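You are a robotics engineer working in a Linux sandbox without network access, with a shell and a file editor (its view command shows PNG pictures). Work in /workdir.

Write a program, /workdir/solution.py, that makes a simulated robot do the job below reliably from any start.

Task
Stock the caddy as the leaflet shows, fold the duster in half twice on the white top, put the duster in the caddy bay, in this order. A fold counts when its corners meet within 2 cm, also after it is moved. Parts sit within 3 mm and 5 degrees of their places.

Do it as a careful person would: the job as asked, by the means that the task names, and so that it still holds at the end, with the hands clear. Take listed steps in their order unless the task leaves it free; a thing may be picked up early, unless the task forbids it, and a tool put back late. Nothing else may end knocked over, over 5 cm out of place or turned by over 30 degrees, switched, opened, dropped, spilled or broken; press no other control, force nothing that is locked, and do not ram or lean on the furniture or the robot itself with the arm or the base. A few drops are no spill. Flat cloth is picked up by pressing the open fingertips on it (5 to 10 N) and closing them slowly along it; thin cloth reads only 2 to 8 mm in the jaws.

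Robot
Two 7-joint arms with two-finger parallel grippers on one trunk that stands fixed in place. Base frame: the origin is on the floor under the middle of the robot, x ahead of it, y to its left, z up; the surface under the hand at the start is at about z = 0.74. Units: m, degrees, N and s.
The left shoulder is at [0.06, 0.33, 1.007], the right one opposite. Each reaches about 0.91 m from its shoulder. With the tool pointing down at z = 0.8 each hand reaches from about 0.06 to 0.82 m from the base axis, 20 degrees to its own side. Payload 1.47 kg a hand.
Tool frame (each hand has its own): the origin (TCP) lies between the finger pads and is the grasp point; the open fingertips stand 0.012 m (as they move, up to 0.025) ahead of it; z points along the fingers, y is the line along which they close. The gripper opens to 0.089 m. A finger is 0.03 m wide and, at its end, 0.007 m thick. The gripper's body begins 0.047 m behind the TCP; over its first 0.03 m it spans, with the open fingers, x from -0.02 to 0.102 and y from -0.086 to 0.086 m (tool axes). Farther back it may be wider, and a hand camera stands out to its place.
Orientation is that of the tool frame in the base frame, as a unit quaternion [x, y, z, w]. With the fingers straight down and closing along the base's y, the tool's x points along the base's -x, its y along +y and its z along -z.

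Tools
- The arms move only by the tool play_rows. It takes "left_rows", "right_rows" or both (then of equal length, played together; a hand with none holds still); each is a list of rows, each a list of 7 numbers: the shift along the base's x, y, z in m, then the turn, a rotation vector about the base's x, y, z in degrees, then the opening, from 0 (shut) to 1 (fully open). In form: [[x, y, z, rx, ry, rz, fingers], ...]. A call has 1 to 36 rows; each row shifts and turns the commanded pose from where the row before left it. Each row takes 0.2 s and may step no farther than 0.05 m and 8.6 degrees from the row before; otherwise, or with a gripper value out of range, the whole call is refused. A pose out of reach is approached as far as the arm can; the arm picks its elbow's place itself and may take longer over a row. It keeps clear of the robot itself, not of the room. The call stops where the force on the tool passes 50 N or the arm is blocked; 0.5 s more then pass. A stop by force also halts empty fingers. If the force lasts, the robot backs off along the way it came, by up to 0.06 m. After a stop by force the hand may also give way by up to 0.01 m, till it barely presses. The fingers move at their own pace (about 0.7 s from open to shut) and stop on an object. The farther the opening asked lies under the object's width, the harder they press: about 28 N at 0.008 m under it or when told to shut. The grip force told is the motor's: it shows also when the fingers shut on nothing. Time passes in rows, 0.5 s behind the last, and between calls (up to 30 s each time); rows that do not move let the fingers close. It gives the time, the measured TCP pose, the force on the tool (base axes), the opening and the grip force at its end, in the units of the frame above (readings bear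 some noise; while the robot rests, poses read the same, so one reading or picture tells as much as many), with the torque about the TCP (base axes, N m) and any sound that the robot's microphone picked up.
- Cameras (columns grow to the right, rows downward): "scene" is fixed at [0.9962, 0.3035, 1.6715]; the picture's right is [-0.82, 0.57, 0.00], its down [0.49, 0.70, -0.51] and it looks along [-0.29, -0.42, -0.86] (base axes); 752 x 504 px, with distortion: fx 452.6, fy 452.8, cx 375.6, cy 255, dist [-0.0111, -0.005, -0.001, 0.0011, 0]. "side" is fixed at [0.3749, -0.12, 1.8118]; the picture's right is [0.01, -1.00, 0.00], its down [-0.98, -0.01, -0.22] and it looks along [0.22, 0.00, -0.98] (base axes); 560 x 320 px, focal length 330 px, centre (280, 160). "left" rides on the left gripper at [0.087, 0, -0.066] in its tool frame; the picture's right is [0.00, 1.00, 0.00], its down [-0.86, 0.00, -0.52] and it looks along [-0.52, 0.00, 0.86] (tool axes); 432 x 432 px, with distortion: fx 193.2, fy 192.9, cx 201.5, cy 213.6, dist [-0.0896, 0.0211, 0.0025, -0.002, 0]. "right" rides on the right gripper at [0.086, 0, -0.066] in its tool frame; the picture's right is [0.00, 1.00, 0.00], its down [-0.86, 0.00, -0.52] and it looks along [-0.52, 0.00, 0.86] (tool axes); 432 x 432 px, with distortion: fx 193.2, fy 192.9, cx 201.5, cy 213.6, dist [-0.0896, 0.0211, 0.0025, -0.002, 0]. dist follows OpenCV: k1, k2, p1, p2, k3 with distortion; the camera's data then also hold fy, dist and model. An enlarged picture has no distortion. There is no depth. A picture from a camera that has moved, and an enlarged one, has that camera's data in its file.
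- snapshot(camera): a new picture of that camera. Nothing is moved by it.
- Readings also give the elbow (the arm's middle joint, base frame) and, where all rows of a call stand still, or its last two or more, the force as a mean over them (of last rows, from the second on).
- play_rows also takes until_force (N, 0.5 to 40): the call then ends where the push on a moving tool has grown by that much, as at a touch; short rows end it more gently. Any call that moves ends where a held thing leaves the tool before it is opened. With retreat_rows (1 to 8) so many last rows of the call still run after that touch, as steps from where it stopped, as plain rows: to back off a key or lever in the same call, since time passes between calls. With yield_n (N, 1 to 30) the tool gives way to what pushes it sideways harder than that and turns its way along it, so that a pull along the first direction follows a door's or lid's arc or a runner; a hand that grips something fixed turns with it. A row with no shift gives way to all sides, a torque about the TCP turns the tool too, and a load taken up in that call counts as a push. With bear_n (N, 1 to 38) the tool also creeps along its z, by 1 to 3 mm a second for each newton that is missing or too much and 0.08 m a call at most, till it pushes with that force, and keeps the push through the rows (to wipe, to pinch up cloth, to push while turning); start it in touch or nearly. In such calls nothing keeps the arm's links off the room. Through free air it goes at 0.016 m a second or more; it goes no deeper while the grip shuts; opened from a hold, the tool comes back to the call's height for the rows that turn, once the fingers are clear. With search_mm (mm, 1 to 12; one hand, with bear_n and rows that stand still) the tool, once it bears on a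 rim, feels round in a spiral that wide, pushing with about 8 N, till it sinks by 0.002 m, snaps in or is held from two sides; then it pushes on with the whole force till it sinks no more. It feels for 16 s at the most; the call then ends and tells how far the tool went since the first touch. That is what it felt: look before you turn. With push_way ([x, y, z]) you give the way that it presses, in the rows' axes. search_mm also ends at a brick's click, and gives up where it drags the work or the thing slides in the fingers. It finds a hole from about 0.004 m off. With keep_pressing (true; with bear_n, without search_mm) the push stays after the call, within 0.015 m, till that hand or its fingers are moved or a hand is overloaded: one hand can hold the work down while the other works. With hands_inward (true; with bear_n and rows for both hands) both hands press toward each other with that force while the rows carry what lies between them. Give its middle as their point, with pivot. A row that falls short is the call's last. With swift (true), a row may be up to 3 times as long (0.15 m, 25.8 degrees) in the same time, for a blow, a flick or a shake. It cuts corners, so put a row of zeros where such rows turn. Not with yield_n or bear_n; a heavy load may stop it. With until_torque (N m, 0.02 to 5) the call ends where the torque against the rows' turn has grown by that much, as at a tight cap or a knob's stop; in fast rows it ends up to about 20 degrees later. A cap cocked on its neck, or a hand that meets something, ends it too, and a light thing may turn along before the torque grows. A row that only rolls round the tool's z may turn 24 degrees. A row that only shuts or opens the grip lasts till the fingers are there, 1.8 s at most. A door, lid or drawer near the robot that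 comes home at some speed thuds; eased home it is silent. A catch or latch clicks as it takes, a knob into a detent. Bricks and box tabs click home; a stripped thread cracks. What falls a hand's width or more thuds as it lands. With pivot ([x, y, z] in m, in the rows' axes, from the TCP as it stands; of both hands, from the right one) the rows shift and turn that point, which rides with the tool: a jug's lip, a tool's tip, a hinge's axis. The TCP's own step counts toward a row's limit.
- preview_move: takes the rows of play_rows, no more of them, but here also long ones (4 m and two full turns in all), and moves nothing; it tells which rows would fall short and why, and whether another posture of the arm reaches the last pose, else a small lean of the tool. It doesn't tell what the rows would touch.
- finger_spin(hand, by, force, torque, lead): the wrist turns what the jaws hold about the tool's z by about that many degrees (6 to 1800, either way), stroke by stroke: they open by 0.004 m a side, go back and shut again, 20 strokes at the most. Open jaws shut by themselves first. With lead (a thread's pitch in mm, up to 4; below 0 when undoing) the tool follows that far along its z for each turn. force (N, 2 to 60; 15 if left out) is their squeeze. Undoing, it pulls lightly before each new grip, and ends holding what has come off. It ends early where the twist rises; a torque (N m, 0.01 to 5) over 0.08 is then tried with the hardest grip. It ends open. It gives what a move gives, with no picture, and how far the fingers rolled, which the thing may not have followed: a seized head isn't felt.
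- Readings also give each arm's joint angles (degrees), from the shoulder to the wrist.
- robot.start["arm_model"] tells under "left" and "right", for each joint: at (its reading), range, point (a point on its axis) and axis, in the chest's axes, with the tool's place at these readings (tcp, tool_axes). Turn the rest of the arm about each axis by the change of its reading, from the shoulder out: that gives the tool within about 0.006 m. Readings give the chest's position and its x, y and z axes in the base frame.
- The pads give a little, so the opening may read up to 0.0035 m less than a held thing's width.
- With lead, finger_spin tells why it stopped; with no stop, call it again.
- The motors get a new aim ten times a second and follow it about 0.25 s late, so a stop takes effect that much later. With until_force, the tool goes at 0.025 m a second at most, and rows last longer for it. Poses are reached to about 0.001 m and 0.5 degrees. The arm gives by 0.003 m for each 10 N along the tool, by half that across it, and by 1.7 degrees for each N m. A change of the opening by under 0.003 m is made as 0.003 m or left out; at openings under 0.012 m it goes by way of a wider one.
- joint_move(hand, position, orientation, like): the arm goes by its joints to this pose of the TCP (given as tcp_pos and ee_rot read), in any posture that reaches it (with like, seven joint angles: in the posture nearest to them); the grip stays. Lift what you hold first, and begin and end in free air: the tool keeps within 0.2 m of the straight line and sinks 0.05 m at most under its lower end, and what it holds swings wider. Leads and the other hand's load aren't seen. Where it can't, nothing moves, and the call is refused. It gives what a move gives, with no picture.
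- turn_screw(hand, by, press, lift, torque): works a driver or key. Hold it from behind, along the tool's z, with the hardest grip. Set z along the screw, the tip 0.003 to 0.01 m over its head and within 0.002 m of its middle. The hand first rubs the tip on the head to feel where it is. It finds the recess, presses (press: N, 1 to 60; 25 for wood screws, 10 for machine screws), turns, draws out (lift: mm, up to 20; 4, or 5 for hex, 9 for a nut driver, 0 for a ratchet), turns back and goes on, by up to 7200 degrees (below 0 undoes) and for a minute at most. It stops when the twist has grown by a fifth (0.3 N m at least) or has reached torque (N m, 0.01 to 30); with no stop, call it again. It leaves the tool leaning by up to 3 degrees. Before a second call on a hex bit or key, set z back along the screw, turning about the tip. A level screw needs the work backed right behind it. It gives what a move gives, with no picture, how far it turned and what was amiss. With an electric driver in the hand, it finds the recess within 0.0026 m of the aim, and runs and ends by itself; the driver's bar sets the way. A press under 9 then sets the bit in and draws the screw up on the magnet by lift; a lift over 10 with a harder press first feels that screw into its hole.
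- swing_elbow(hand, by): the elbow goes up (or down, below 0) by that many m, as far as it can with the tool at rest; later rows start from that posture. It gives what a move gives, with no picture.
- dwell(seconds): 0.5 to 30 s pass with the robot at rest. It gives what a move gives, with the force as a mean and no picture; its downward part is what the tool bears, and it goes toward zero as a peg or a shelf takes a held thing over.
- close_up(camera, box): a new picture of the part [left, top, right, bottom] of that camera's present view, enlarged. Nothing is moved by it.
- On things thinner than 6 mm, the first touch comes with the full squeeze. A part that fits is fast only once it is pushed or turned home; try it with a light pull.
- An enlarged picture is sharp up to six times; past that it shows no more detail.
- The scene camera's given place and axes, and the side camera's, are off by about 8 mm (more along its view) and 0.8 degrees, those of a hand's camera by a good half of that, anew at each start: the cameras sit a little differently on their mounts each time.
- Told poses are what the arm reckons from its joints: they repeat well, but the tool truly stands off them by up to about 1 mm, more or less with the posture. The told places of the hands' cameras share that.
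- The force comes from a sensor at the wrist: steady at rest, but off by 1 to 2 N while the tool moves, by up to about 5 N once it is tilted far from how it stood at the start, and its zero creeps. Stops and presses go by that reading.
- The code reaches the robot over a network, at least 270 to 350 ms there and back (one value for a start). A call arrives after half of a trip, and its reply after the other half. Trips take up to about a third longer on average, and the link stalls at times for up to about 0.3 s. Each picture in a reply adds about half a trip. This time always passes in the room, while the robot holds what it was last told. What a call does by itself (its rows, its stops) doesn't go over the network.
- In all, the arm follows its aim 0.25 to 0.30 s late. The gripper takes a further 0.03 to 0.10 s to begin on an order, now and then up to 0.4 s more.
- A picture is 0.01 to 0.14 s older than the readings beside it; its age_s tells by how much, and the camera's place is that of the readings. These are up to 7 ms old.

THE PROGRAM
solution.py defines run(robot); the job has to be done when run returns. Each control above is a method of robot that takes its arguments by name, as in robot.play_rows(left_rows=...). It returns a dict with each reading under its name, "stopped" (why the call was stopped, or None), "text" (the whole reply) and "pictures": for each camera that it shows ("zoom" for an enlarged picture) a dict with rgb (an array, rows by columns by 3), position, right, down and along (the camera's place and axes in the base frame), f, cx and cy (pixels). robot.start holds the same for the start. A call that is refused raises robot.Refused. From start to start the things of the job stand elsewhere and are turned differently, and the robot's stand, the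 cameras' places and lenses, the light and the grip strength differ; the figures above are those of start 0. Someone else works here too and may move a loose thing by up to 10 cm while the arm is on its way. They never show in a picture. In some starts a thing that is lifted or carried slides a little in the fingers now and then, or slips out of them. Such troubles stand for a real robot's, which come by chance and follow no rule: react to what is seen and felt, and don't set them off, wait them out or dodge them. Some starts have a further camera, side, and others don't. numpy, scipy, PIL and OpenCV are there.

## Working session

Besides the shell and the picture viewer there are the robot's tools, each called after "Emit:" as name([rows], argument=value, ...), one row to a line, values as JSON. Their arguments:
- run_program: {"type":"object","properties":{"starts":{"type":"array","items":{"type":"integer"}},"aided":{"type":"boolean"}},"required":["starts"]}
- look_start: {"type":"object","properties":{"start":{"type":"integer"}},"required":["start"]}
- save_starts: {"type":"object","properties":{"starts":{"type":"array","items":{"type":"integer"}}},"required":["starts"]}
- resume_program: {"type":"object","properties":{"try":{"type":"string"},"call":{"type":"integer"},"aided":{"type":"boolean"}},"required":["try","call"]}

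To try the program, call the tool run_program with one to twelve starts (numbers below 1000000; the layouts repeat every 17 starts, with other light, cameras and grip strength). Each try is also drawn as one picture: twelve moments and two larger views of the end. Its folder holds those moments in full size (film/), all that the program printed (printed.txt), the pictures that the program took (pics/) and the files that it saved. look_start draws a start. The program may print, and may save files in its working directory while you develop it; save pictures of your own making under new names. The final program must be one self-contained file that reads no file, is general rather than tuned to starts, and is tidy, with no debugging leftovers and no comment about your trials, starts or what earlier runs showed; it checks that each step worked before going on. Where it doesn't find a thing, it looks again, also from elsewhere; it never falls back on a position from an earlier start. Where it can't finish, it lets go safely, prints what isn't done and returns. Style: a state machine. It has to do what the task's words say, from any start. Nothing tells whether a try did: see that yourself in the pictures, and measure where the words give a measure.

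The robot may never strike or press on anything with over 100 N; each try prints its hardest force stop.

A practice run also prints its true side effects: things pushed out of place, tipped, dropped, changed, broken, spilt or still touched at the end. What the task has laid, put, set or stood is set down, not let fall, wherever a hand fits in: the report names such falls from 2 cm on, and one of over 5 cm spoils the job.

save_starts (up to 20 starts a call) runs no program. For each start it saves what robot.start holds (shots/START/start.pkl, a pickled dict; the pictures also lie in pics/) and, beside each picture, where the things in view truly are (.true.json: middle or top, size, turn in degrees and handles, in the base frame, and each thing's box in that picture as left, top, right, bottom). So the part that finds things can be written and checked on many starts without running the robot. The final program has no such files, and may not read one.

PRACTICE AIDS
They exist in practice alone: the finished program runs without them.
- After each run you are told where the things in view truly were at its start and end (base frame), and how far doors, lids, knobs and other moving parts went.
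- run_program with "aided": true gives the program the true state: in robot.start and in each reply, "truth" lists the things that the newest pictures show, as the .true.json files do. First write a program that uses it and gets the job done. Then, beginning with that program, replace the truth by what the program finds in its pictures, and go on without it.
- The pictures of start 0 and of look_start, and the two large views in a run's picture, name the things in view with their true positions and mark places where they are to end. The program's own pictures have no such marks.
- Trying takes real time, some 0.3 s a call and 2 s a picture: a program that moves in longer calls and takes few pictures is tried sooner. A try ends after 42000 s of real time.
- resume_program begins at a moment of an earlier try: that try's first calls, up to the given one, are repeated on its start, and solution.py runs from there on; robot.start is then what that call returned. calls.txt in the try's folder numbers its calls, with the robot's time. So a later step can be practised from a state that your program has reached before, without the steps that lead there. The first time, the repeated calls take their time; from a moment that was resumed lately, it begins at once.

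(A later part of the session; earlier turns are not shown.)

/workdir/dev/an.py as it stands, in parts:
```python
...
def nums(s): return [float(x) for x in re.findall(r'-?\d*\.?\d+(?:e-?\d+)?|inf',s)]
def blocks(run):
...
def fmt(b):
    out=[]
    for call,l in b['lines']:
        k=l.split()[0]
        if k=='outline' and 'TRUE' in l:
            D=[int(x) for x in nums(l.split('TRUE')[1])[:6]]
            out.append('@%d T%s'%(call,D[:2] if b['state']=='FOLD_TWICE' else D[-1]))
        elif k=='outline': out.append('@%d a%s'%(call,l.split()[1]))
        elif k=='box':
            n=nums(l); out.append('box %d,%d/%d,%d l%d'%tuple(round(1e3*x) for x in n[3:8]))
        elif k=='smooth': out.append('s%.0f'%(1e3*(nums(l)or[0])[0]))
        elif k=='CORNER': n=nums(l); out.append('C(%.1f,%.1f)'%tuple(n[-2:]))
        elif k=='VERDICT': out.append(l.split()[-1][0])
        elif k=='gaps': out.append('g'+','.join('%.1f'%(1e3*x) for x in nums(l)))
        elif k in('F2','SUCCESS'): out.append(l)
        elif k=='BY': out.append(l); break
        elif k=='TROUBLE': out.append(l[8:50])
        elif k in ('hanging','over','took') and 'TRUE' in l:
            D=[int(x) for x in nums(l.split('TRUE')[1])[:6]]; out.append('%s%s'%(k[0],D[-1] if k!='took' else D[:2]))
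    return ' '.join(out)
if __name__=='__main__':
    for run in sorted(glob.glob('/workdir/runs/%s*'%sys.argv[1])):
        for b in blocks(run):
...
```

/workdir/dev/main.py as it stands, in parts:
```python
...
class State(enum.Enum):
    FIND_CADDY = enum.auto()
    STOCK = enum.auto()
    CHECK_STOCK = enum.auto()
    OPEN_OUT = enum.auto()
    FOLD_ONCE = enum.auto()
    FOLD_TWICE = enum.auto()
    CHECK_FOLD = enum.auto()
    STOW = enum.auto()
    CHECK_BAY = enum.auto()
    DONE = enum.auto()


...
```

View /workdir/v/a.png

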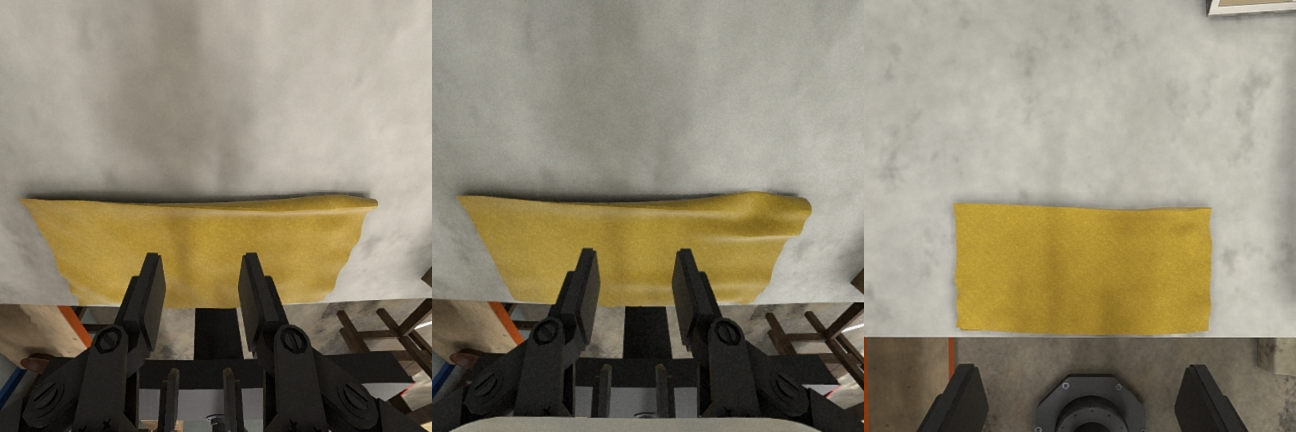

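```bash
cd /workdir/dev; cat > an2.py <<'E'
from an import *
for run in sorted(glob.glob('/workdir/runs/%s*'%sys.argv[1])):
    prev=None
    for b in blocks(run):
        if b['state']=='FOLD_TWICE' and prev['state']=='FOLD_ONCE':
            def T(l): return re.sub(r' ','',l.split('TRUE')[1].split(']',1)[1])
            o=[l for c,l in prev['lines'] if l.startswith('outline')][0]
            g=[l for c,l in prev['lines'] if l.startswith('gaps')]
            o2=[l for c,l in b['lines'] if l.startswith('outline')][0]
            print(run[-2:],fmt(b).split('box')[0],T(o),' '.join(','.join('%.1f'%(1e3*x) for x in nums(l)) for l in g),'->',T(o2))
        prev=b
E
python3 an2.py 079
```

```text
66 @272 T[4, 6]  [[244,-161,4],[29,-152,3],[30,183,1],[232,167,11]] 2.3,2.3 -> [[12,-119,1],[13,-114,4],[8,218,4],[9,215,2]]
66 @502 T[2, 19]  [[232,169,5],[229,-153,4],[31,-162,6],[32,169,1]] 2.3,2.3 -> [[8,205,1],[33,-126,1],[14,-125,4],[10,206,2]]
67 @369 T[5, 6]  [[236,175,3],[225,-149,5],[29,-160,1],[31,176,1]] 2.5,2.7 -> [[9,223,1],[11,-113,1],[10,-118,2],[8,217,2]]
67 @583 T[3, 13]  [[244,178,2],[31,168,10],[34,-161,1],[225,-149,4]] 2.5,2.5 -> [[10,221,1],[10,215,13],[8,-114,3],[6,-115,1]]
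67 @893 T[2, 5]  [[31,-155,1],[30,177,1],[227,169,3],[229,-149,12]] 2.7,2.5 -> [[9,-115,10],[6,215,2],[8,220,1],[10,-114,8]]
68 @376 T[3, 8]  [[31,179,1],[28,-154,1],[228,-155,3],[229,165,3]] 2.5,2.5 -> [[9,221,2],[5,-110,3],[7,-117,1],[9,218,1]]
68 @570 T[7, 13]  [[33,177,1],[230,166,3],[225,-154,6],[33,-153,7]] 2.5,2.5 -> [[11,222,3],[15,216,1],[8,-117,1],[12,-107,8]]
69 @324 T[6, 8]  [[248,173,3],[29,172,1],[33,-162,1],[232,-152,3]] 2.5,2.5 -> [[10,219,1],[8,212,3],[14,-122,2],[14,-116,1]]
69 @449 T[3, 10]  [[35,-161,2],[234,-146,15],[240,168,4],[34,167,6]] 2.9,2.9 -> [[12,-117,10],[13,-115,8],[11,217,2],[12,209,8]]
69 @494 T[11, 23]  [[229,-151,4],[34,-153,9],[28,179,2],[254,171,5]] 2.5,2.9 -> [[9,-106,1],[13,-107,11],[13,222,4],[35,227,3]]
69 @612 T[6, 11]  [[32,-161,3],[234,-147,14],[240,169,4],[32,171,8]] 2.5,2.5 -> [[11,-115,13],[15,-111,10],[13,221,1],[10,214,9]]
69 @718 T[12, 22]  [[30,-166,4],[234,-147,17],[240,165,4],[35,167,12]] 2.9,2.5 -> [[14,-119,21],[25,-103,11],[9,218,2],[11,212,12]]
70 @327 T[2, 7]  [[226,169,11],[225,-155,5],[27,-162,1],[29,172,1]] 2.3,2.7 -> [[4,219,1],[8,-119,1],[10,-120,2],[6,213,3]]
70 @552 T[6, 9]  [[32,181,7],[225,171,3],[223,-153,3],[29,-150,1]] 2.7,2.3 -> [[11,221,7],[12,220,1],[5,-116,1],[6,-107,3]]
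71 @415 T[6, 7]  [[244,166,3],[227,-157,8],[27,-160,1],[33,172,8]] 2.5,2.5 -> [[10,216,1],[17,-118,1],[11,-119,2],[11,214,8]]
71 @577 T[5, 12]  [[236,-158,4],[228,166,4],[31,184,1],[26,-149,6]] 2.5,2.9 -> [[42,-130,1],[9,205,1],[10,209,3],[35,-122,7]]
71 @616 T[5, 6]  [[30,-155,3],[27,180,1],[262,185,4],[227,-142,11]] 2.5,2.5 -> [[7,-118,8],[7,216,2],[9,222,1],[8,-113,6]]
71 @780 T[5, 9]  [[264,-158,5],[27,-153,1],[30,182,8],[242,158,2]] 2.5,2.5 -> [[10,-123,1],[11,-118,3],[12,215,14],[15,208,9]]
72 @267 T[2, 4]  [[30,-159,1],[231,-150,3],[236,174,3],[30,176,1]] 2.3,2.3 -> [[10,-116,3],[10,-116,1],[8,221,1],[10,218,3]]
72 @628 T[10, 15]  [[233,-152,10],[227,166,5],[30,184,7],[28,-146,10]] 2.3,2.3 -> [[9,-118,3],[8,217,1],[10,222,10],[8,-107,13]]
72 @724 T[2, 8]  [[31,-162,1],[31,169,9],[231,169,11],[236,-145,23]] 2.3,2.3 -> [[9,-116,8],[9,212,11],[9,219,7],[9,-115,6]]
73 @311 T[2, 8]  [[31,-160,1],[234,-154,6],[236,171,3],[32,174,6]] 2.4,2.4 -> [[13,-120,3],[14,-119,1],[9,216,1],[11,212,8]]
73 @450 T[5, 8]  [[27,-159,1],[231,-153,8],[233,167,3],[32,174,4]] 2.4,2.4 -> [[9,-122,3],[12,-118,1],[9,216,1],[9,211,7]]
73 @642 T[11, 20]  [[227,-155,7],[31,-153,1],[30,180,1],[232,170,11]] 2.4,2.4 -> [[16,-123,1],[10,-104,1],[13,224,1],[15,213,1]]
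73 @813 T[10, 17]  [[29,-162,1],[238,-145,3],[233,169,3],[34,174,6]] 2.7,2.7 -> [[8,-122,1],[25,-122,1],[8,210,1],[13,213,9]]
74 @310 T[7, 18]  [[29,192,2],[18,-140,15],[238,-155,3],[232,168,3]] 2.3,2.3 -> [[8,223,7],[11,-109,17],[9,-117,1],[9,219,1]]
74 @468 T[5, 14]  [[28,156,6],[34,-178,1],[231,-138,2],[233,144,4]] 2.3,2.3 -> [[12,221,13],[9,-113,2],[11,-118,1],[8,215,1]]
74 @686 T[5, 7]  [[242,-147,7],[31,-149,1],[29,185,1],[236,173,11]] 2.3,2.7 -> [[12,-116,2],[10,-111,3],[10,222,7],[9,216,4]]
75 @307 T[4, 13]  [[32,-159,4],[229,-150,5],[238,175,3],[36,173,10]] 2.3,2.9 -> [[12,-116,6],[14,-115,3],[13,221,1],[14,212,11]]
75 @597 T[6, 9]  [[29,-162,1],[236,-145,14],[230,168,4],[30,174,1]] 2.3,2.3 -> [[9,-112,16],[13,-107,10],[12,224,1],[11,219,4]]
75 @642 T[10, 22]  [[236,-156,3],[31,-151,9],[30,181,1],[229,171,5]] 2.3,2.3 -> [[7,-105,1],[10,-108,10],[12,224,1],[33,229,2]]
75 @824 T[8, 10]  [[238,173,3],[244,-138,3],[33,-158,2],[34,170,1]] 2.3,2.3 -> [[9,223,1],[9,-114,1],[13,-114,8],[12,214,3]]
75 @891 T[11, 24]  [[79,180,1],[79,-156,1],[185,-163,3],[179,155,4]] 2.9,2.3 -> [[105,211,1],[87,-121,1],[110,-120,6],[110,203,6]]
76 @324 T[5, 15]  [[30,179,6],[30,-149,11],[227,-142,5],[232,171,3]] 2.4,2.4 -> [[10,218,6],[10,-107,12],[9,-117,1],[9,217,1]]
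76 @369 T[6, 19]  [[236,176,5],[230,-146,9],[31,-161,1],[28,174,1]] 2.4,2.4 -> [[9,207,1],[29,-126,2],[11,-121,2],[8,213,2]]
77 @365 T[5, 5]  [[240,180,3],[7,155,1],[34,-175,1],[242,-134,2]] 2.7,2.7 -> [[7,217,1],[6,212,3],[12,-118,5],[10,-116,1]]
77 @668 T[5, 5]  [[30,177,1],[32,-154,1],[234,-151,10],[242,158,3]] 2.3,2.7 -> [[10,219,1],[9,-110,5],[10,-115,5],[15,217,1]]
```

```bash
cd /workdir/dev; cat caddy.py parts.py
```

```text
# ---------------------------------------------------------------- the caddy

def robust_fit(misfit, start, scale, prior, spread, tolerance):
    """Gauss-Newton fit that sets outliers aside and keeps near a prior. Gives the fit and its misfits."""
    x, scale = np.array(start, float), np.array(scale, float)
    for _ in range(5):
        r = misfit(x)
        J = np.column_stack([(misfit(x + d) - r) * 100 for d in np.diag(scale / 100)])
        w = 1 / np.sqrt(1 + (r / tolerance) ** 2) / tolerance
        A = np.vstack([J * w[:, None], np.diag(scale / spread)])
        x = x - scale * np.linalg.lstsq(A, np.concatenate([r * w, (x - prior) / spread]), rcond=None)[0]
    return x, misfit(x)


def solid(middle, top, radius=0.0, half=(0.0, 0.0), yaw=0.0):
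    """An upright column on a rounded rectangle, as a row of numbers."""
    return [middle[0], middle[1], top, radius, half[0], half[1], math.radians(yaw)]


def offsets_from(solids, points):
    """For every solid and point, how far the point lies beside it and how far above it."""
    x, y, top, radius, a, b, yaw = np.asarray(solids).T[:, :, None]
    dx, dy = points[:, 0] - x, points[:, 1] - y
    along, across = np.abs(dx * np.cos(yaw) + dy * np.sin(yaw)), np.abs(dy * np.cos(yaw) - dx * np.sin(yaw))
    return np.hypot(np.maximum(along - a, 0), np.maximum(across - b, 0)) - radius, points[:, 2] - top


def room_among(solids, points):
    """How far the nearest of the points stays from the solids."""
    return np.maximum(*offsets_from(solids, points)).min()


class Caddy:
    """The caddy's pose. Its origin is the middle hole, on top of the block; its x runs from bay to block."""

    BLOCK, WALL, FLOOR = 0.028, 0.036, 0.006
    FRONT, BACK, HALF = 0.0263, -0.319, 0.1247
    BAY_MIDDLE, BAY_HALF = -0.2075, np.array([0.1055, 0.119])
    PITCH, HOLE, PIN_ROW = 0.048, 0.014, -0.058

    def __init__(self, origin, yaw):
        self.origin, self.yaw = np.array(origin, float), yaw

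    def world(self, points):
        return np.asarray(points, float) @ turn([0, 0, self.yaw]).T + self.origin

    def local(self, points):
        return (np.asarray(points, float)[..., :2] - self.origin[:2]) @ turn([0, 0, self.yaw])[:2, :2]

    def distance(self, points):
        """Level distance from the caddy's outline, zero within it."""
        q = self.local(points)
        ahead = np.maximum(np.maximum(q[..., 0] - self.FRONT, self.BACK - q[..., 0]), 0)
        return np.hypot(ahead, np.maximum(np.abs(q[..., 1]) - self.HALF, 0))

    def in_bay(self, points, margin=0.0):
        return (np.abs(self.local(points) - [self.BAY_MIDDLE, 0]) < self.BAY_HALF - margin).all(-1)

    def on_block(self, points, margin=0.0):
        q = self.local(points)
        return ((q[..., 0] < self.FRONT - margin) & (q[..., 0] > self.BAY_MIDDLE + self.BAY_HALF[0] + margin)
                & (np.abs(q[..., 1]) < self.HALF - margin))

    def solids(self):
        """The block, the bay's four walls and the pins."""
        near, far, side = self.BAY_MIDDLE - self.BAY_HALF[0], self.BAY_MIDDLE + self.BAY_HALF[0], self.BAY_HALF[1]
        wall = self.WALL - self.BLOCK
        boxes = [(far, self.FRONT, -self.HALF, self.HALF, 0.0), (self.BACK, near, -self.HALF, self.HALF, wall),
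                 (far, far + 0.006, -self.HALF, self.HALF, wall), (self.BACK, far, side, self.HALF, wall),
                 (self.BACK, far, -self.HALF, -side, wall)]
        return [solid(self.world([(a + b) / 2, (c + d) / 2, 0]), self.origin[2] + z, 0.0, ((b - a) / 2, (d - c) / 2), self.yaw)
                for a, b, c, d, z in boxes] + [solid(self.world([self.PIN_ROW, k * self.PITCH, 0]), self.origin[2] + 0.03, 0.005)
                                               for k in range(-2, 3)]

    @classmethod
    def outline(cls):
        """Points and normals of the block's edges: the rims of the holes, then the outer edges."""
        ring = spokes(32)
        rims = np.concatenate([[0, k * cls.PITCH, 0] + cls.HOLE * ring for k in range(-2, 3)])
        outer = [([cls.FRONT, b, 0], [-1, 0, 0]) for b in np.linspace(-0.115, 0.115, 60)]
        outer += [([a, s * cls.HALF, 0], [0, -s, 0]) for a in np.linspace(-0.085, 0.02, 30) for s in (1, -1)]
        points = np.vstack([rims, [p for p, _ in outer]])
        normals = np.vstack([np.tile(ring, (5, 1)), [n for _, n in outer]])
        return points, normals, np.arange(len(points)) >= len(rims)


def find_caddy(views, top):
    """Matches the caddy's shape to the wood seen on the top, to within about a centimetre."""
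    plan = Plan([0.25, -0.9], [1.25, 0.9], 0.004)
    wood, seen = plan.mean(views, top + Caddy.BLOCK, lambda view: np.clip((view.warm - 0.11) / 0.05, -1, 1))
    light, _ = plan.mean(views, top + Caddy.BLOCK, lambda view: view.light)
    dips = np.clip((cv2.medianBlur(cv2.blur(light, (9, 9)), 5) - light) / 0.08, 0, 1) * (seen > 0)
    patch = Plan([-0.24, -0.24], [0.24 + plan.step / 2] * 2, plan.step)
    middle = (Caddy.FRONT + Caddy.BACK) / 2
    best = (-np.inf, None)
    for yaw in range(-180, 180, 3):
        model = Caddy(-middle * heading(yaw), yaw)
        away, q = model.distance(patch.xy), model.local(patch.xy)
        inside, rim = away == 0, (away > 0.004) & (away < 0.025)
        holes = (np.hypot(q[..., 0], wrap(q[..., 1], Caddy.PITCH)) < Caddy.HOLE) & inside
        shape = (0.5 * inside / inside.sum() - 0.5 * rim / rim.sum()).astype(np.float32)
        score = cv2.filter2D(wood, -1, shape, borderType=cv2.BORDER_CONSTANT)
        score += 0.25 * cv2.filter2D(dips, -1, (holes / holes.sum()).astype(np.float32))
        cell = np.unravel_index(score.argmax(), score.shape)
        if score[cell] > best[0]:
            best = (score[cell], Caddy(at_height(plan.place(cell), top + Caddy.BLOCK) + model.origin, yaw))
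    return best[1] if best[0] > 0.6 else None


def fit_caddy(views, caddy, mount, calibrate=False, filled=(), reaches=(0.01, 0.005, 0.0025, 0.0015)):
    """Fits the block's edges in the views; with `calibrate` also its height and the camera's mount.

    Gives the caddy, the mount and the share of the visible edge points that fit."""
    points, normals, outer = Caddy.outline()
    wanted = outer | ~np.isin(np.round(points[:, 1] / Caddy.PITCH), filled)
    points, normals, outer = points[wanted], normals[wanted], outer[wanted]
    x = np.r_[caddy.origin, caddy.yaw, mount]
    free = np.arange(10) if calibrate else np.array([0, 1, 3])
    prior = np.r_[x[:4], np.zeros(6)][free]
    scale = np.array([0.001] * 3 + [0.3] + [0.001] * 3 + [0.3] * 3)[free]
    spread = np.array([0.05, 0.05, 0.005, 10, 0.001, 0.001, 0.002, 0.1, 0.1, 0.1])[free]

    def placed(x):
        return Caddy(x[:3], x[3]).world(points), normals @ turn([0, 0, x[3]]).T

    def misfit(part):
        y = x.copy()
        y[free] = part
        P, N = placed(y)
        out = []
        for view, (ok, rays) in zip(views, found):
            view.remount(y[4:])
            out.append(((view.on_level(rays, y[2]) - P[ok]) * N[ok]).sum(1))
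        return np.concatenate(out)

    for reach in reaches:
        P, N = placed(x)
        found, visible = [], 0
        for view in views:
            view.remount(x[4:])
            width = max(0.0006, reach / 8)
            offset, rise = np.where(outer, view.edges(view.warm, P, N, reach, width),
                                    view.edges(view.light, P, N, reach, width))
            usable = view.clear(P) & (~outer | (((view.centre - P) * N).sum(1) > 0))
            ok = usable & (rise > np.where(outer, 0.04, 0.02))
            visible += usable.sum()
            found.append((ok, view.own_rays(view.project(P + N * offset[:, None]))[ok]))
        if sum(ok.sum() for ok, _ in found) < 30:
            return caddy, mount, 0.0
        x[free], rest = robust_fit(misfit, x[free], scale, prior, spread, reach / 5)
    return Caddy(x[:3], x[3]), x[4:], (np.abs(rest) < (0.001 if calibrate else 0.0006)).sum() / visible


# ---------------------------------------------------------------- the loose parts

Kind = collections.namedtuple("Kind", "name radius height grip_depth pin seats")
CAPACITOR = Kind("capacitor", 0.0133, 0.052, 0.021, -0.022, (2, 1, 0, -1, -2))
BEARING = Kind("bearing", 0.016, 0.010, 0.009, 0.018, (2, 1, 0))
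BOBBIN = Kind("bobbin", 0.0153, 0.026, 0.022, 0.030, (-1, -2))
KINDS = (CAPACITOR, BEARING, BOBBIN)
SEAL = (0.0090, 0.0133)


class Part:
    """A round part, known by the middle of its lower end and by its axis."""

    def __init__(self, kind, foot, axis=UP, score=1.0):
        self.kind, self.foot, self.axis, self.score = kind, np.asarray(foot, float), np.asarray(axis, float), score
        self.middle = self.foot + self.axis * kind.height / 2
        self.lying = abs(self.axis[2]) < 0.5
        self.level = self.foot[2] - kind.radius * self.lying

    def moved(self, shift, twist):
        return Part(self.kind, shift + twist @ self.foot, twist @ self.axis, self.score)

    def reversed(self):
        return Part(self.kind, 2 * self.middle - self.foot, -self.axis, self.score)

    def hull(self, margin=0.0):
        across = unit(np.cross(self.axis, UP if self.lying else heading(0)))
        ring = spokes(16)[:, :2] @ [across, np.cross(self.axis, across)] * (self.kind.radius + margin)
        return np.vstack([self.middle + ring + s * (self.kind.height / 2 + margin) * self.axis for s in (1, -1)])

    def solid(self):
        if self.lying:
            return solid(self.middle, self.middle[2] + self.kind.radius, 0.0, (self.kind.height / 2, self.kind.radius),
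                         bearing_of(self.axis))
        return solid(self.foot, self.foot[2] + self.kind.height, self.kind.radius)


def rims_of(kind, view, foot, axis=UP, count=48):
    """Points and normals of the edges by which a part is known, and the image that rises along the normals."""
    ring = spokes(count) @ turn(np.degrees(np.cross(UP, axis))).T
    top = foot + kind.height * axis
    if kind is BEARING:
        return np.vstack([top + SEAL[1] * ring, top + SEAL[0] * ring]), np.vstack([ring, -ring]), view.light
    facing = ring @ (view.centre - foot) > kind.radius
    points = np.where(facing[:, None], foot, top) + kind.radius * ring
    if kind is BOBBIN:
        return points, -ring, view.red
    return points, ring, view.ground


def part_scores(kind, view, plan, foot_z):
    """For every cell of the plan, how much of the rim of a part standing there shows as an edge."""
    image = view.red if kind is BOBBIN else np.log(view.light if kind is BEARING else view.ground)
    full = 0.08 if kind is BOBBIN else 0.2
    levels = []
    for z in (foot_z, foot_z + kind.height):
        flat = view.sample(image, plan.at(z))
        levels.append((flat, view.clear(plan.at(z)[::3, ::3], 0.004).repeat(3, 0).repeat(3, 1)[:len(flat), :flat.shape[1]]))

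    def shifted(array, offset):
        move = np.float32([[1, 0, offset[1] / plan.step], [0, 1, offset[0] / plan.step]])
        return cv2.warpAffine(array.astype(np.float32), move, plan.shape[::-1], flags=cv2.INTER_LINEAR | cv2.WARP_INVERSE_MAP)

    def rise(level, way, outer, inner):
        flat, clear = levels[level]
        return np.clip((shifted(flat, way * outer) - shifted(flat, way * inner)) / full, -1, 1), shifted(clear, way * outer)

    total, seen = np.zeros((2,) + plan.shape, np.float32)
    ring = spokes(16)[:, :2]
    for way in ring:
        if kind is BEARING:
            (a, ok), (b, _) = rise(1, way, 0.0146, 0.0111), rise(1, way, 0.0075, 0.0111)
            value = (a + b) / 2
        else:
            facing = (view.centre[:2] - plan.xy) @ way > kind.radius
            radii = (kind.radius + 0.002, kind.radius - 0.002)[::-1 if kind is BOBBIN else 1]
            value, ok = np.where(facing, rise(0, way, *radii), rise(1, way, *radii))
        total += value * ok / len(ring)
        seen += ok / len(ring)
    flat = levels[1][0] if kind is BOBBIN else view.sample(view.warm, plan.at(foot_z + kind.height))
    tint = cv2.blur(flat, (int(0.018 / plan.step),) * 2)
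    total *= (tint > 0.17) if kind is BOBBIN else (np.abs(tint) < 0.12)
    return total, seen


def find_parts(views, low, high, foot_z, allowed, step=0.0015):
    """The parts that stand upright on a level, best first."""
    plan = Plan(low, high, step)
    found = []
    for kind in KINDS:
        total, seen = np.sum([part_scores(kind, view, plan, foot_z) for view in views], axis=0)
        score = total / np.maximum(seen, 0.9) * allowed(plan.xy)
        peaks = (score > 0.55) & (score == ndimage.maximum_filter(score, 9))
        found += [Part(kind, at_height(plan.place(cell), foot_z), UP, score[tuple(cell)]) for cell in np.argwhere(peaks)]
    return apart(found)


def apart(parts, rank=lambda part: part.score):
    """Of the finds that overlap, the best."""
    kept = []
    for part in sorted(parts, key=rank, reverse=True):
        if all(np.linalg.norm((part.middle - other.middle)[:2]) > 0.024 for other in kept):
            kept.append(part)
    return kept


def find_lying(views, low, high, level, allowed, step=0.002, turns=10):
    """The parts that have fallen over on a level. Which end is the upper one is left open."""
    plan, found = Plan(low, high, step), []
    cells = math.ceil(0.036 / step)
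    patch = np.stack(np.mgrid[-cells:cells + 1, -cells:cells + 1], -1) * step
    for kind in (CAPACITOR, BOBBIN):
        z, half = level + kind.radius, kind.height / 2
        image, seen = plan.mean(views, z, lambda view: view.red / 0.1 if kind is BOBBIN else -np.log(view.ground) / 0.25)
        image = image[tuple(ndimage.distance_transform_edt(seen == 0, return_distances=False, return_indices=True))]
        tint = cv2.blur(plan.mean(views, z, lambda view: view.red if kind is BOBBIN else view.warm)[0], (int(0.016 / step),) * 2)
        yaws, scores = range(-90, 90, turns), []
        for yaw in yaws:
            along, across = np.moveaxis(patch @ turn([0, 0, yaw])[:2, :2], -1, 0)
            waist = np.maximum(0.004 - np.abs(along), 0) * (kind is BOBBIN)
            sides = [(s * along - half, np.abs(across) < kind.radius - 0.002) for s in (1, -1)]
            sides += [(s * across + waist - kind.radius, np.abs(along - a * half) < half / 3)
                      for s in (1, -1) for a in (-0.6, 0.0, 0.6)]
            total = 0.0
            for (out, span), share in zip(sides, [0.2] * 2 + [0.1] * 6):
                inner, outer = (span * np.maximum(1 - np.abs(out + s * 1.5 * step) / (1.5 * step), 0) for s in (1, -1))
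                edge = (inner / inner.sum() - outer / outer.sum()).astype(np.float32)
                total = total + share * np.tanh(cv2.filter2D(image, -1, edge))
            scores.append(total)
        score = np.max(scores, axis=0) * allowed(plan.xy) * (seen > 0) * (tint > 0.2 if kind is BOBBIN else np.abs(tint) < 0.08)
        for cell in map(tuple, np.argwhere((score > 0.55) & (score == ndimage.maximum_filter(score, 9)))):
            axis = heading(yaws[np.argmax([s[cell] for s in scores])])
            found.append(Part(kind, at_height(plan.place(cell), z) - axis * half, axis, score[cell]))
    return apart(found)


def fit_lying(part, view):
    """Fits a lying part's outline. Gives the part, scored by the share of its visible edge points that fit."""
    kind = part.kind
    image = -view.red if kind is BOBBIN else view.ground
    spans = np.linspace(0.5, 0.9, 6) if kind is BOBBIN else np.linspace(0.1, 0.9, 6)
    for reach in (0.005, 0.0025, 0.0012):
        sight = view.centre - part.middle
        across = unit(np.cross(part.axis, sight))
        facing = np.cross(across, part.axis)
        edge = [(part.middle + a * t * kind.height / 2 * part.axis + s * kind.radius * across, s * across)
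                for t in spans for a in (1, -1) for s in (1, -1)]
        for s, angle in itertools.product((1, -1), np.radians(np.linspace(-55, 55, 12))):
            rim = (kind.radius - 0.0007) * (math.cos(angle) * facing + math.sin(angle) * across)
            edge.append((part.middle + s * kind.height / 2 * part.axis + rim * np.sign(kind.height / 2 - s * sight @ part.axis),
                         s * part.axis))
        P, N = np.moveaxis(np.array(edge), 1, 0)
        offset, rise = view.edges(image, P, N, reach, max(0.0004, reach / 5))
        ok = rise > 0.015
        if ok.sum() < 12:
            return Part(kind, part.foot, part.axis, 0.0)
        effect = np.column_stack([N[:, :2], np.cross(P - part.middle, N)[:, 2]])[ok]
        x, rest = robust_fit(lambda x: effect @ x - offset[ok], np.zeros(3), [0.001, 0.001, 0.02], np.zeros(3),
                             np.array([0.02, 0.02, 1.0]), reach / 5)
        twist = turn([0, 0, math.degrees(x[2])])
        part = part.moved(part.middle + [x[0], x[1], 0] - twist @ part.middle, twist)
    return Part(kind, part.foot, part.axis, (np.abs(rest) < 0.0006).sum() / max(view.clear(P + N * 0.001).sum(), 24))


def verified(part, view):
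    """A rough find fitted to a close view and scored by how well it fits."""
    if not part.lying:
        foot, _, share = fit_part(part.kind, view, part.foot)
        return Part(part.kind, foot, UP, share)
    axes = [turn([0, 0, yaw]) @ part.axis for yaw in ((0, 90) if part.kind is BOBBIN else (0,))]
    return max((fit_lying(Part(part.kind, part.middle - axis * part.kind.height / 2, axis), view) for axis in axes),
               key=lambda p: p.score)


def label_lean(part, view):
    """The area of a lying capacitor's print toward its `axis` end, less that toward its foot, in square mm."""
    along, angles = np.linspace(-0.013, 0.013, 79), np.radians(np.arange(-150, 151, 1.5))
    normals = np.outer(np.cos(angles), UP) + np.outer(np.sin(angles), np.cross(part.axis, UP))
    points = part.middle + part.kind.radius * normals[:, None] + along[:, None] * part.axis
    facing = normals @ unit(view.centre - part.middle) > 0.3
    light, warm = view.sample(view.light, points), view.sample(view.warm, points)
    ground = np.percentile(light, 30, axis=1)[:, None]
    ink = (light > 1.4 * ground) & (warm > 0.05) & (ground < 0.4) & view.clear(points) & facing[:, None]
    return (ink * np.sign(along)).sum() * 0.116


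def fit_part(kind, view, foot, hinge=None, reaches=(0.004, 0.002, 0.001)):
    """Fits a part's edges. One that is held, across `hinge`, may also have sunk or tipped in the fingers.

    Gives its foot, its axis and the share of the visible edge points that fit."""
    held = hinge is not None
    x = np.r_[foot, 0.0]
    prior = x.copy()
    spread = np.array([0.02, 0.02, 0.002 if held else 1e-6, 2.0 if held else 1e-4])

    def axis_of(x):
        return turn(hinge * x[3]) @ UP if held else UP

    def misfit(y):
        moved = (P[ok] - x[:3]) @ (turn(hinge * (y[3] - x[3])).T if held else np.eye(3)) + y[:3]
        depth = ((moved - view.centre) @ axis_of(y)) / (rays @ axis_of(y))
        return ((view.centre + rays * depth[:, None] - moved) * N[ok]).sum(1)

    for reach in reaches:
        P, N, image = rims_of(kind, view, x[:3], axis_of(x))
        offset, rise = view.edges(image, P, N, reach, max(0.0004, reach / 5))
        ok = rise > 0.015
        if ok.sum() < 12:
            return foot, UP, 0.0
        rays = view.own_rays(view.project(P + N * offset[:, None]))[ok] @ view.axes.T
        x, rest = robust_fit(misfit, x, [0.001, 0.001, 0.001, 1.0], prior, spread, reach / 5)
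    return x[:3], axis_of(x), (np.abs(rest) < 0.0005).sum() / max(view.clear(P + N * 0.001).sum(), 24)


def find_front(views, top):
    """The top's near edge: its x straight ahead of the robot, and its slope along y."""
    plan = Plan([0.2, -0.5], [0.8, 0.5], 0.002)
    white, seen = plan.mean(views, top, lambda view: np.clip(view.light, 0, 0.8) * (np.abs(view.warm) < 0.08))
    rise = np.zeros_like(white)
    rise[2:-2] = (white[4:] - white[:-4]) * (seen[4:] > 0) * (seen[:-4] > 0)
    x, y = np.moveaxis(plan.xy, -1, 0)
    lines = [(plan.read(rise, np.stack([x + slope * y, y], -1)).sum(1), slope) for slope in np.linspace(-0.3, 0.3, 61)]
    strength, slope = max(lines, key=lambda line: line[0].max())
    return x[strength.argmax(), 0], slope
```

```bash
cd /workdir/dev; sed -n 1,260p stock.py
```

```text
# ---------------------------------------------------------------- what is on the top

Grip = collections.namedtuple("Grip", "tcp yaw lean gap width")


class Bench:
    """What is known of the top and the things on it."""

    def __init__(self, rig):
        self.rig = rig
        self.top, self.front = 0.74, None
        self.caddy, self.hand = None, "right"
        self.parts, self.seated, self.duster = [], set(), []

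    def park(self, side, over_top=False):
        """Takes a hand out of the way, to the side or, while something may still cling to it, to a place over the top."""
        x, y = (0.63, 0.37) if over_top else (0.46, 0.33)
        place = np.array([x, y * OUTWARD[side], self.top + 0.34])
        if math.dist(self.rig.pos(side), place) > 0.01:
            self.rig.swing(side, place, tool_axes(0, LEAN))

    def rise(self, side, height):
        here = self.rig.pos(side)
        if here[2] < self.top + height - 0.003:
            self.rig.go(side, (at_height(here, self.top + height),))

    def travel(self, tcp, axes, gap=None, side=None):
        self.rig.travel(side or self.hand, tcp, axes, gap, self.top + 0.19)

    def look_down(self, eye, yaw, at):
        """A picture of the points `at` by the working hand, from the place `eye` or as near to it as the arm gets."""
        rig, side = self.rig, self.hand
        poses = [eye_pose(eye - back * heading(rig.azimuth(side, eye)), yaw, lean)
                 for back in np.arange(0, 0.4, 0.02) for lean in (LEAN, 40)]
        self.rise(side, 0.11)
        self.travel(*next(pose for pose in poses if rig.slack(side, *pose) > 0.005), FULL_GAP)
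        return rig.look(side, at)

    def find_caddy(self):
        rig, views = self.rig, []
        for side in SIDES:
            self.rise(side, 0.2)
            self.park(side)
            rig.grip(side, FULL_GAP)
            views.append(rig.look(side))
        for x, y in ((0.6, -0.35), (0.6, 0.35), (0.6, 0.0), (None, None)):
            self.caddy = find_caddy(views, self.top)
            if self.caddy is not None:
                self.hand = "left" if self.caddy.origin[1] > 0 else "right"
                return
            if x is not None:
                side = "left" if y > 0 else "right"
                rig.go(side, ([x, y, self.top + 0.3], tool_axes(0, LEAN)))
                views.append(rig.look(side))
                self.park(side)
        raise Trouble("the caddy was not found")

    def block_corners(self):
        return self.caddy.world([[a, b, 0] for a in (-0.09, 0.035) for b in (-0.135, 0.135)])

    def calibrate(self):
        """Learns how the working hand's camera sits, and the top's height, from several views of the block."""
        rig, side, views = self.rig, self.hand, []
        for distance, yaw, lean in ((0.21, 0, 30), (0.21, 45, 30), (0.25, 50, 48), (0.19, 0, 18), (0.21, -45, 30),
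                                    (0.25, -50, 48)):
            pose = aim_pose(self.caddy.origin, distance, self.caddy.yaw + yaw, lean)
            if rig.slack(side, *pose) > 0:
                self.travel(*pose)
                views.append(rig.look(side, self.block_corners()))
        if len(views) < 3:
            raise Trouble("the caddy is out of reach")
        rough, _, _ = fit_caddy(views[:1], self.caddy, np.zeros(6))
        caddy, mount, share = fit_caddy(views, rough, np.zeros(6), True, reaches=(0.014, 0.01, 0.005, 0.0025, 0.0015))
        note("calibrated", caddy.origin, caddy.yaw, mount, share)
        if share < 0.6:
            raise Trouble("the caddy's edges were not made out")
        self.caddy, rig.mount[side], self.top = caddy, mount, caddy.origin[2] - Caddy.BLOCK

    def track_caddy(self, view, others=()):
        """Brings the caddy's pose up to date from a view of its block. Tells whether the edges fit."""
        filled = [index for kind, index in self.seated if kind is CAPACITOR]
        for reaches in ((0.004, 0.002, 0.0015), (0.012, 0.006, 0.003, 0.0015)):
            view.hide([p.hull(0.002) for p in (*self.stocked(), *others)])
            caddy, _, share = fit_caddy([view], self.caddy, self.rig.mount[self.hand], filled=filled, reaches=reaches)
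            view.hide([])
            note("caddy", caddy.origin, caddy.yaw, share)
            if share > 0.62:
                self.caddy = caddy
                return True
        return False

    def relocate_caddy(self):
        """Finds the caddy anew from high above."""
        views = []
        for aside in (0.0, 0.12, -0.12):
            eye = self.caddy.world([-0.16, aside, 0.3])
            views.append(self.look_down(eye, 0, around(at_height(eye, self.top) + [0.06, 0, 0], 0.3)))
            if self.track_caddy(views[-1]):
                return
            self.caddy = find_caddy(views, self.top) or self.caddy
            if self.track_caddy(views[-1]):
                return

    def seat(self, kind, index):
        """A part as it sits in its place."""
        if kind is CAPACITOR:
            return Part(kind, self.caddy.world([0, index * Caddy.PITCH, kind.pin]))
        return Part(kind, self.caddy.world([Caddy.PIN_ROW, index * Caddy.PITCH, 0]))

    def stocked(self):
        return [self.seat(*place) for place in self.seated]

    def levels(self):
        """The heights at which a loose part may rest, each with the test for where that can be."""
        def free_block(xy):
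            ok = self.caddy.on_block(xy, 0.005)
            for part in self.stocked():
                ok &= np.linalg.norm(xy - part.foot[:2], axis=-1) > 0.022
            return ok

        def free_top(xy):
            reach = np.linalg.norm(xy - self.rig.shoulder[self.hand][:2], axis=-1)
            return (self.caddy.distance(xy) > 0.008) & (self.inland(xy) > 0.004) & (reach < 0.89)

        return [(self.top, free_top),
                (self.top + Caddy.FLOOR, lambda xy: self.caddy.in_bay(xy, 0.008)), (self.top + Caddy.BLOCK, free_block)]

    def level_of(self, part):
        return min(self.levels(), key=lambda level: abs(level[0] - part.level))

    def inland(self, points):
        """How far points lie behind the top's near edge."""
        return points[..., 0] - self.front[0] - self.front[1] * points[..., 1]

    def detect(self, views, low, high, level, allowed, close=False):
        """What looks like a part on a level, standing or lying."""
        standing = find_parts(views, low, high, level, allowed, 0.001 if close else 0.0015)
        for view in views:
            view.hide([] if close else [p.hull(0.002) for p in self.stocked() + standing if p.score > 0.88])
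        lying = find_lying(views, low, high, level, allowed, *((0.001, 5) if close else (0.002, 10)))
        for view in views:
            view.hide([])
        return standing + lying

    def survey(self, wide):
        """Finds the loose parts beside the caddy; if `wide`, also farther off and on the caddy."""
        out, views = OUTWARD[self.hand], []
        eyes = [(0.66, 0.2), (0.66, 0.0), (0.56, 0.1)]
        if wide:
            eyes += [(0.58, -0.16), (0.8, 0.08), (0.8, 0.36), (0.7, 0.56), (0.6, 0.38)]
        for x, y in eyes:
            eye = np.array([x, y * out, self.top + 0.33])
            views.append(self.look_down(eye, 0, at_height(eye, self.top) + [[0.3, 0, 0], [-0.15, 0.24, 0], [-0.15, -0.24, 0]]))
        self.front = self.front or find_front(views, self.top)
        half = 0.55 if wide else 0.36
        low, high = [self.front[0] - 0.04, 0.1 * out - half], [0.97, 0.1 * out + half]
        finds = [p for level in self.levels()[:3 if wide else 1] for p in self.detect(views, low, high, *level)]
        self.parts = apart([p for p in finds if p.score > 0.6], lambda p: p.score - 0.2 * p.lying)
        plan = Plan(low, high, 0.012)
        yellow = plan.mean(views, self.top + 0.01, lambda view: view.yellow > 0.17)[0] > 0.6
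        heights = np.minimum(ndimage.distance_transform_edt(yellow) * plan.step, 0.065)
        self.duster = [solid(xy, self.top + z, 0.008) for xy, z in zip(plan.xy[yellow], heights[yellow])]
        note("survey", self.front, len(self.duster), [(p.kind.name, p.middle.round(3).tolist(), p.lying and round(bearing_of(p.axis)), round(float(p.score), 2)) for p in self.parts])

    def close_look(self, part, yaw):
        """Looks at a part and its neighbours from right above. Gives the part as seen, or None if it is not there."""
        view = self.look_down(at_height(part.middle, self.top + 0.215) - 0.01 * heading(yaw), yaw,
                              around(at_height(part.middle, part.level + 0.03), 0.085))
        finds = self.detect([view], part.middle - 0.075, part.middle + 0.075, *self.level_of(part), True)
        fits = [verified(p, view) for p in finds]
        fresh = apart([p for p in fits if p.score > 0.6])
        note("close look", [(p.kind.name, p.middle.round(4).tolist(), p.lying and round(bearing_of(p.axis)), round(float(p.score), 2)) for p in fits])
        fresh = [p.reversed() if p.lying and p.axis @ part.axis < 0 else p for p in fresh]
        self.parts = fresh + [p for p in self.parts if p is not part and all(math.dist(p.middle[:2], q.middle[:2]) > (
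            0.04 if p.lying or q.lying else 0.02) for q in fresh)]
        same = [p for p in fresh if p.kind is part.kind and math.dist(p.middle[:2], part.middle[:2]) < 0.025]
        return same[0] if same else None

    def solids(self, near, skip=None):
        """The things in the way around a place."""
        things = [p.solid() for p in self.parts + self.stocked() if p is not skip] + self.duster
        return np.array(self.caddy.solids() + [s for s in things if math.dist(s[:2], near[:2]) < 0.18])

    def slab(self):
        """The top itself, as a solid."""
        ahead = -math.degrees(math.atan(self.front[1]))
        return solid([self.front[0], 0, 0] + heading(ahead), self.top, 0.0, (1.0, 2.0), ahead)

    def best_grip(self, part, grips):
        """Of (grip, merit) pairs, the one that is best when room for the hand counts too; with its merit."""
        solids, best = self.solids(part.middle, part), (None, -np.inf)
        for grip, merit in grips:
            axes = tool_axes(grip.yaw, grip.lean)
            if merit + 0.006 < best[1] or abs(wrap(grip.yaw - self.rig.azimuth(self.hand, grip.tcp))) > 105:
                continue
            if min(self.rig.slack(self.hand, grip.tcp + up * UP, axes) for up in (0, 0.06)) > 0.008:
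                room = room_among(solids, grip.tcp + hand_points(grip.gap) @ axes.T)
                if room > 0.0005 and merit + min(room, 0.006) > best[1]:
                    best = grip, merit + min(room, 0.006)
        return best

    def upright_grips(self, part):
        """Grips with the fingers' lowest corners beside a standing part, as deep as its kind is gripped."""
        kind, straight = part.kind, self.rig.azimuth(self.hand, part.foot)
        for lean, play, yaw in itertools.product((LEAN, 40, 50), (0.006, 0.0035, 0.002), straight + np.arange(-100, 101, 5)):
            corner = tool_axes(yaw, lean) @ [-0.0142, 0, tip_length(2 * kind.radius) - 0.0005]
            tcp = part.foot + (kind.height - kind.grip_depth) * UP + (lean - 45) * 0.0002 * heading(yaw) - corner
            merit = 0.6 * play - 0.00002 * abs(yaw - (straight + self.caddy.yaw) / 2) - 0.0003 * (lean - LEAN)
            yield Grip(tcp, yaw, lean, 2 * (kind.radius + play), 2 * kind.radius), merit

    def lying_grip(self, part, quarter, lean, shift, play):
        """A grip on a lying part, across it or by its ends, with the fingers just clear of what it lies on."""
        yaw = bearing_of(part.axis) + 90 * quarter
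        axes, width = tool_axes(yaw, lean), part.kind.height if quarter % 2 else 2 * part.kind.radius
        tcp = part.middle + shift * heading(yaw)
        lowest = (tcp + hand_points(width) @ axes.T)[:, 2].min()
        return Grip(tcp + axes[:, 2] * (part.level + 0.003 - lowest) / axes[2, 2], yaw, lean, width + 2 * play, width)

    def lying_grips(self, part):
        for quarter, lean, shift, play in itertools.product(range(4), (0, LEAN, 45), (0, 0.005, -0.005, -0.01), (0.007, 0.004)):
            yield self.lying_grip(part, quarter, lean, shift, play), 0.6 * play - 0.2 * abs(shift) - 0.001 * (quarter % 2)

    def righting_grips(self, part):
        """Grips from straight above, near the upper end, that let a quarter turn stand the part up."""
        return [(self.lying_grip(part, 0, 0, 0.0075, play), 0.6 * play) for play in (0.007, 0.004)]

    def pressing_grips(self, part, way):
        """Poses with the shut fingertips on top of a part."""
        top = at_height(part.middle, part.hull()[:, 2].max())
        for lean, shift, yaw in itertools.product((0, 15, 30), (0.0, 0.005), range(-120, 121, 10)):
            tcp = top + shift * way - tool_axes(yaw, lean) @ [-0.012 * (lean > 0), 0, tip_length(0.0)]
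            yield Grip(tcp, yaw, lean, 0.0, 0.0), -0.0002 * lean - 0.3 * shift - 0.00001 * abs(yaw)

    def way_out(self, part, distance):
        """The way in which a part gains most room if it is slid that far."""
        solids, allowed = self.solids(part.middle, part), self.level_of(part)[1]
        solids = solids[solids[:, 2] > part.level + 0.004]

        def room(way):
            path = at_height(part.middle, -1.0) + np.linspace(0.25, 1, 4)[:, None] * distance * way
            return offsets_from(solids, path)[0].min(0).sum() - (~allowed(path[:, :2])).sum()

        return max(spokes(16), key=room)

    def free_spot(self, held, gap, poses, far):
        """Where a held part has most room. `poses` are (place, axes, merit); gives the tool's pose there."""
        best = (-np.inf, None, None)
        for place, axes, merit in poses:
            part = held.moved(np.zeros(3), axes)
            tcp = at_height(place - part.middle, self.top - part.level)
            if merit + far < best[0] or self.rig.slack(self.hand, tcp + 0.06 * UP, axes) < 0.015:
                continue
            solids = self.solids(place)
            hand = room_among(solids, tcp + hand_points(gap) @ axes.T)
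            room = room_among(solids, at_height(tcp + part.middle, -1.0)[None]) - part.kind.radius
            if hand > 0.004 and room > 0.016 and merit + min(room, far) > best[0]:
                best = (merit + min(room, far), tcp, axes)
        if best[1] is None:
```

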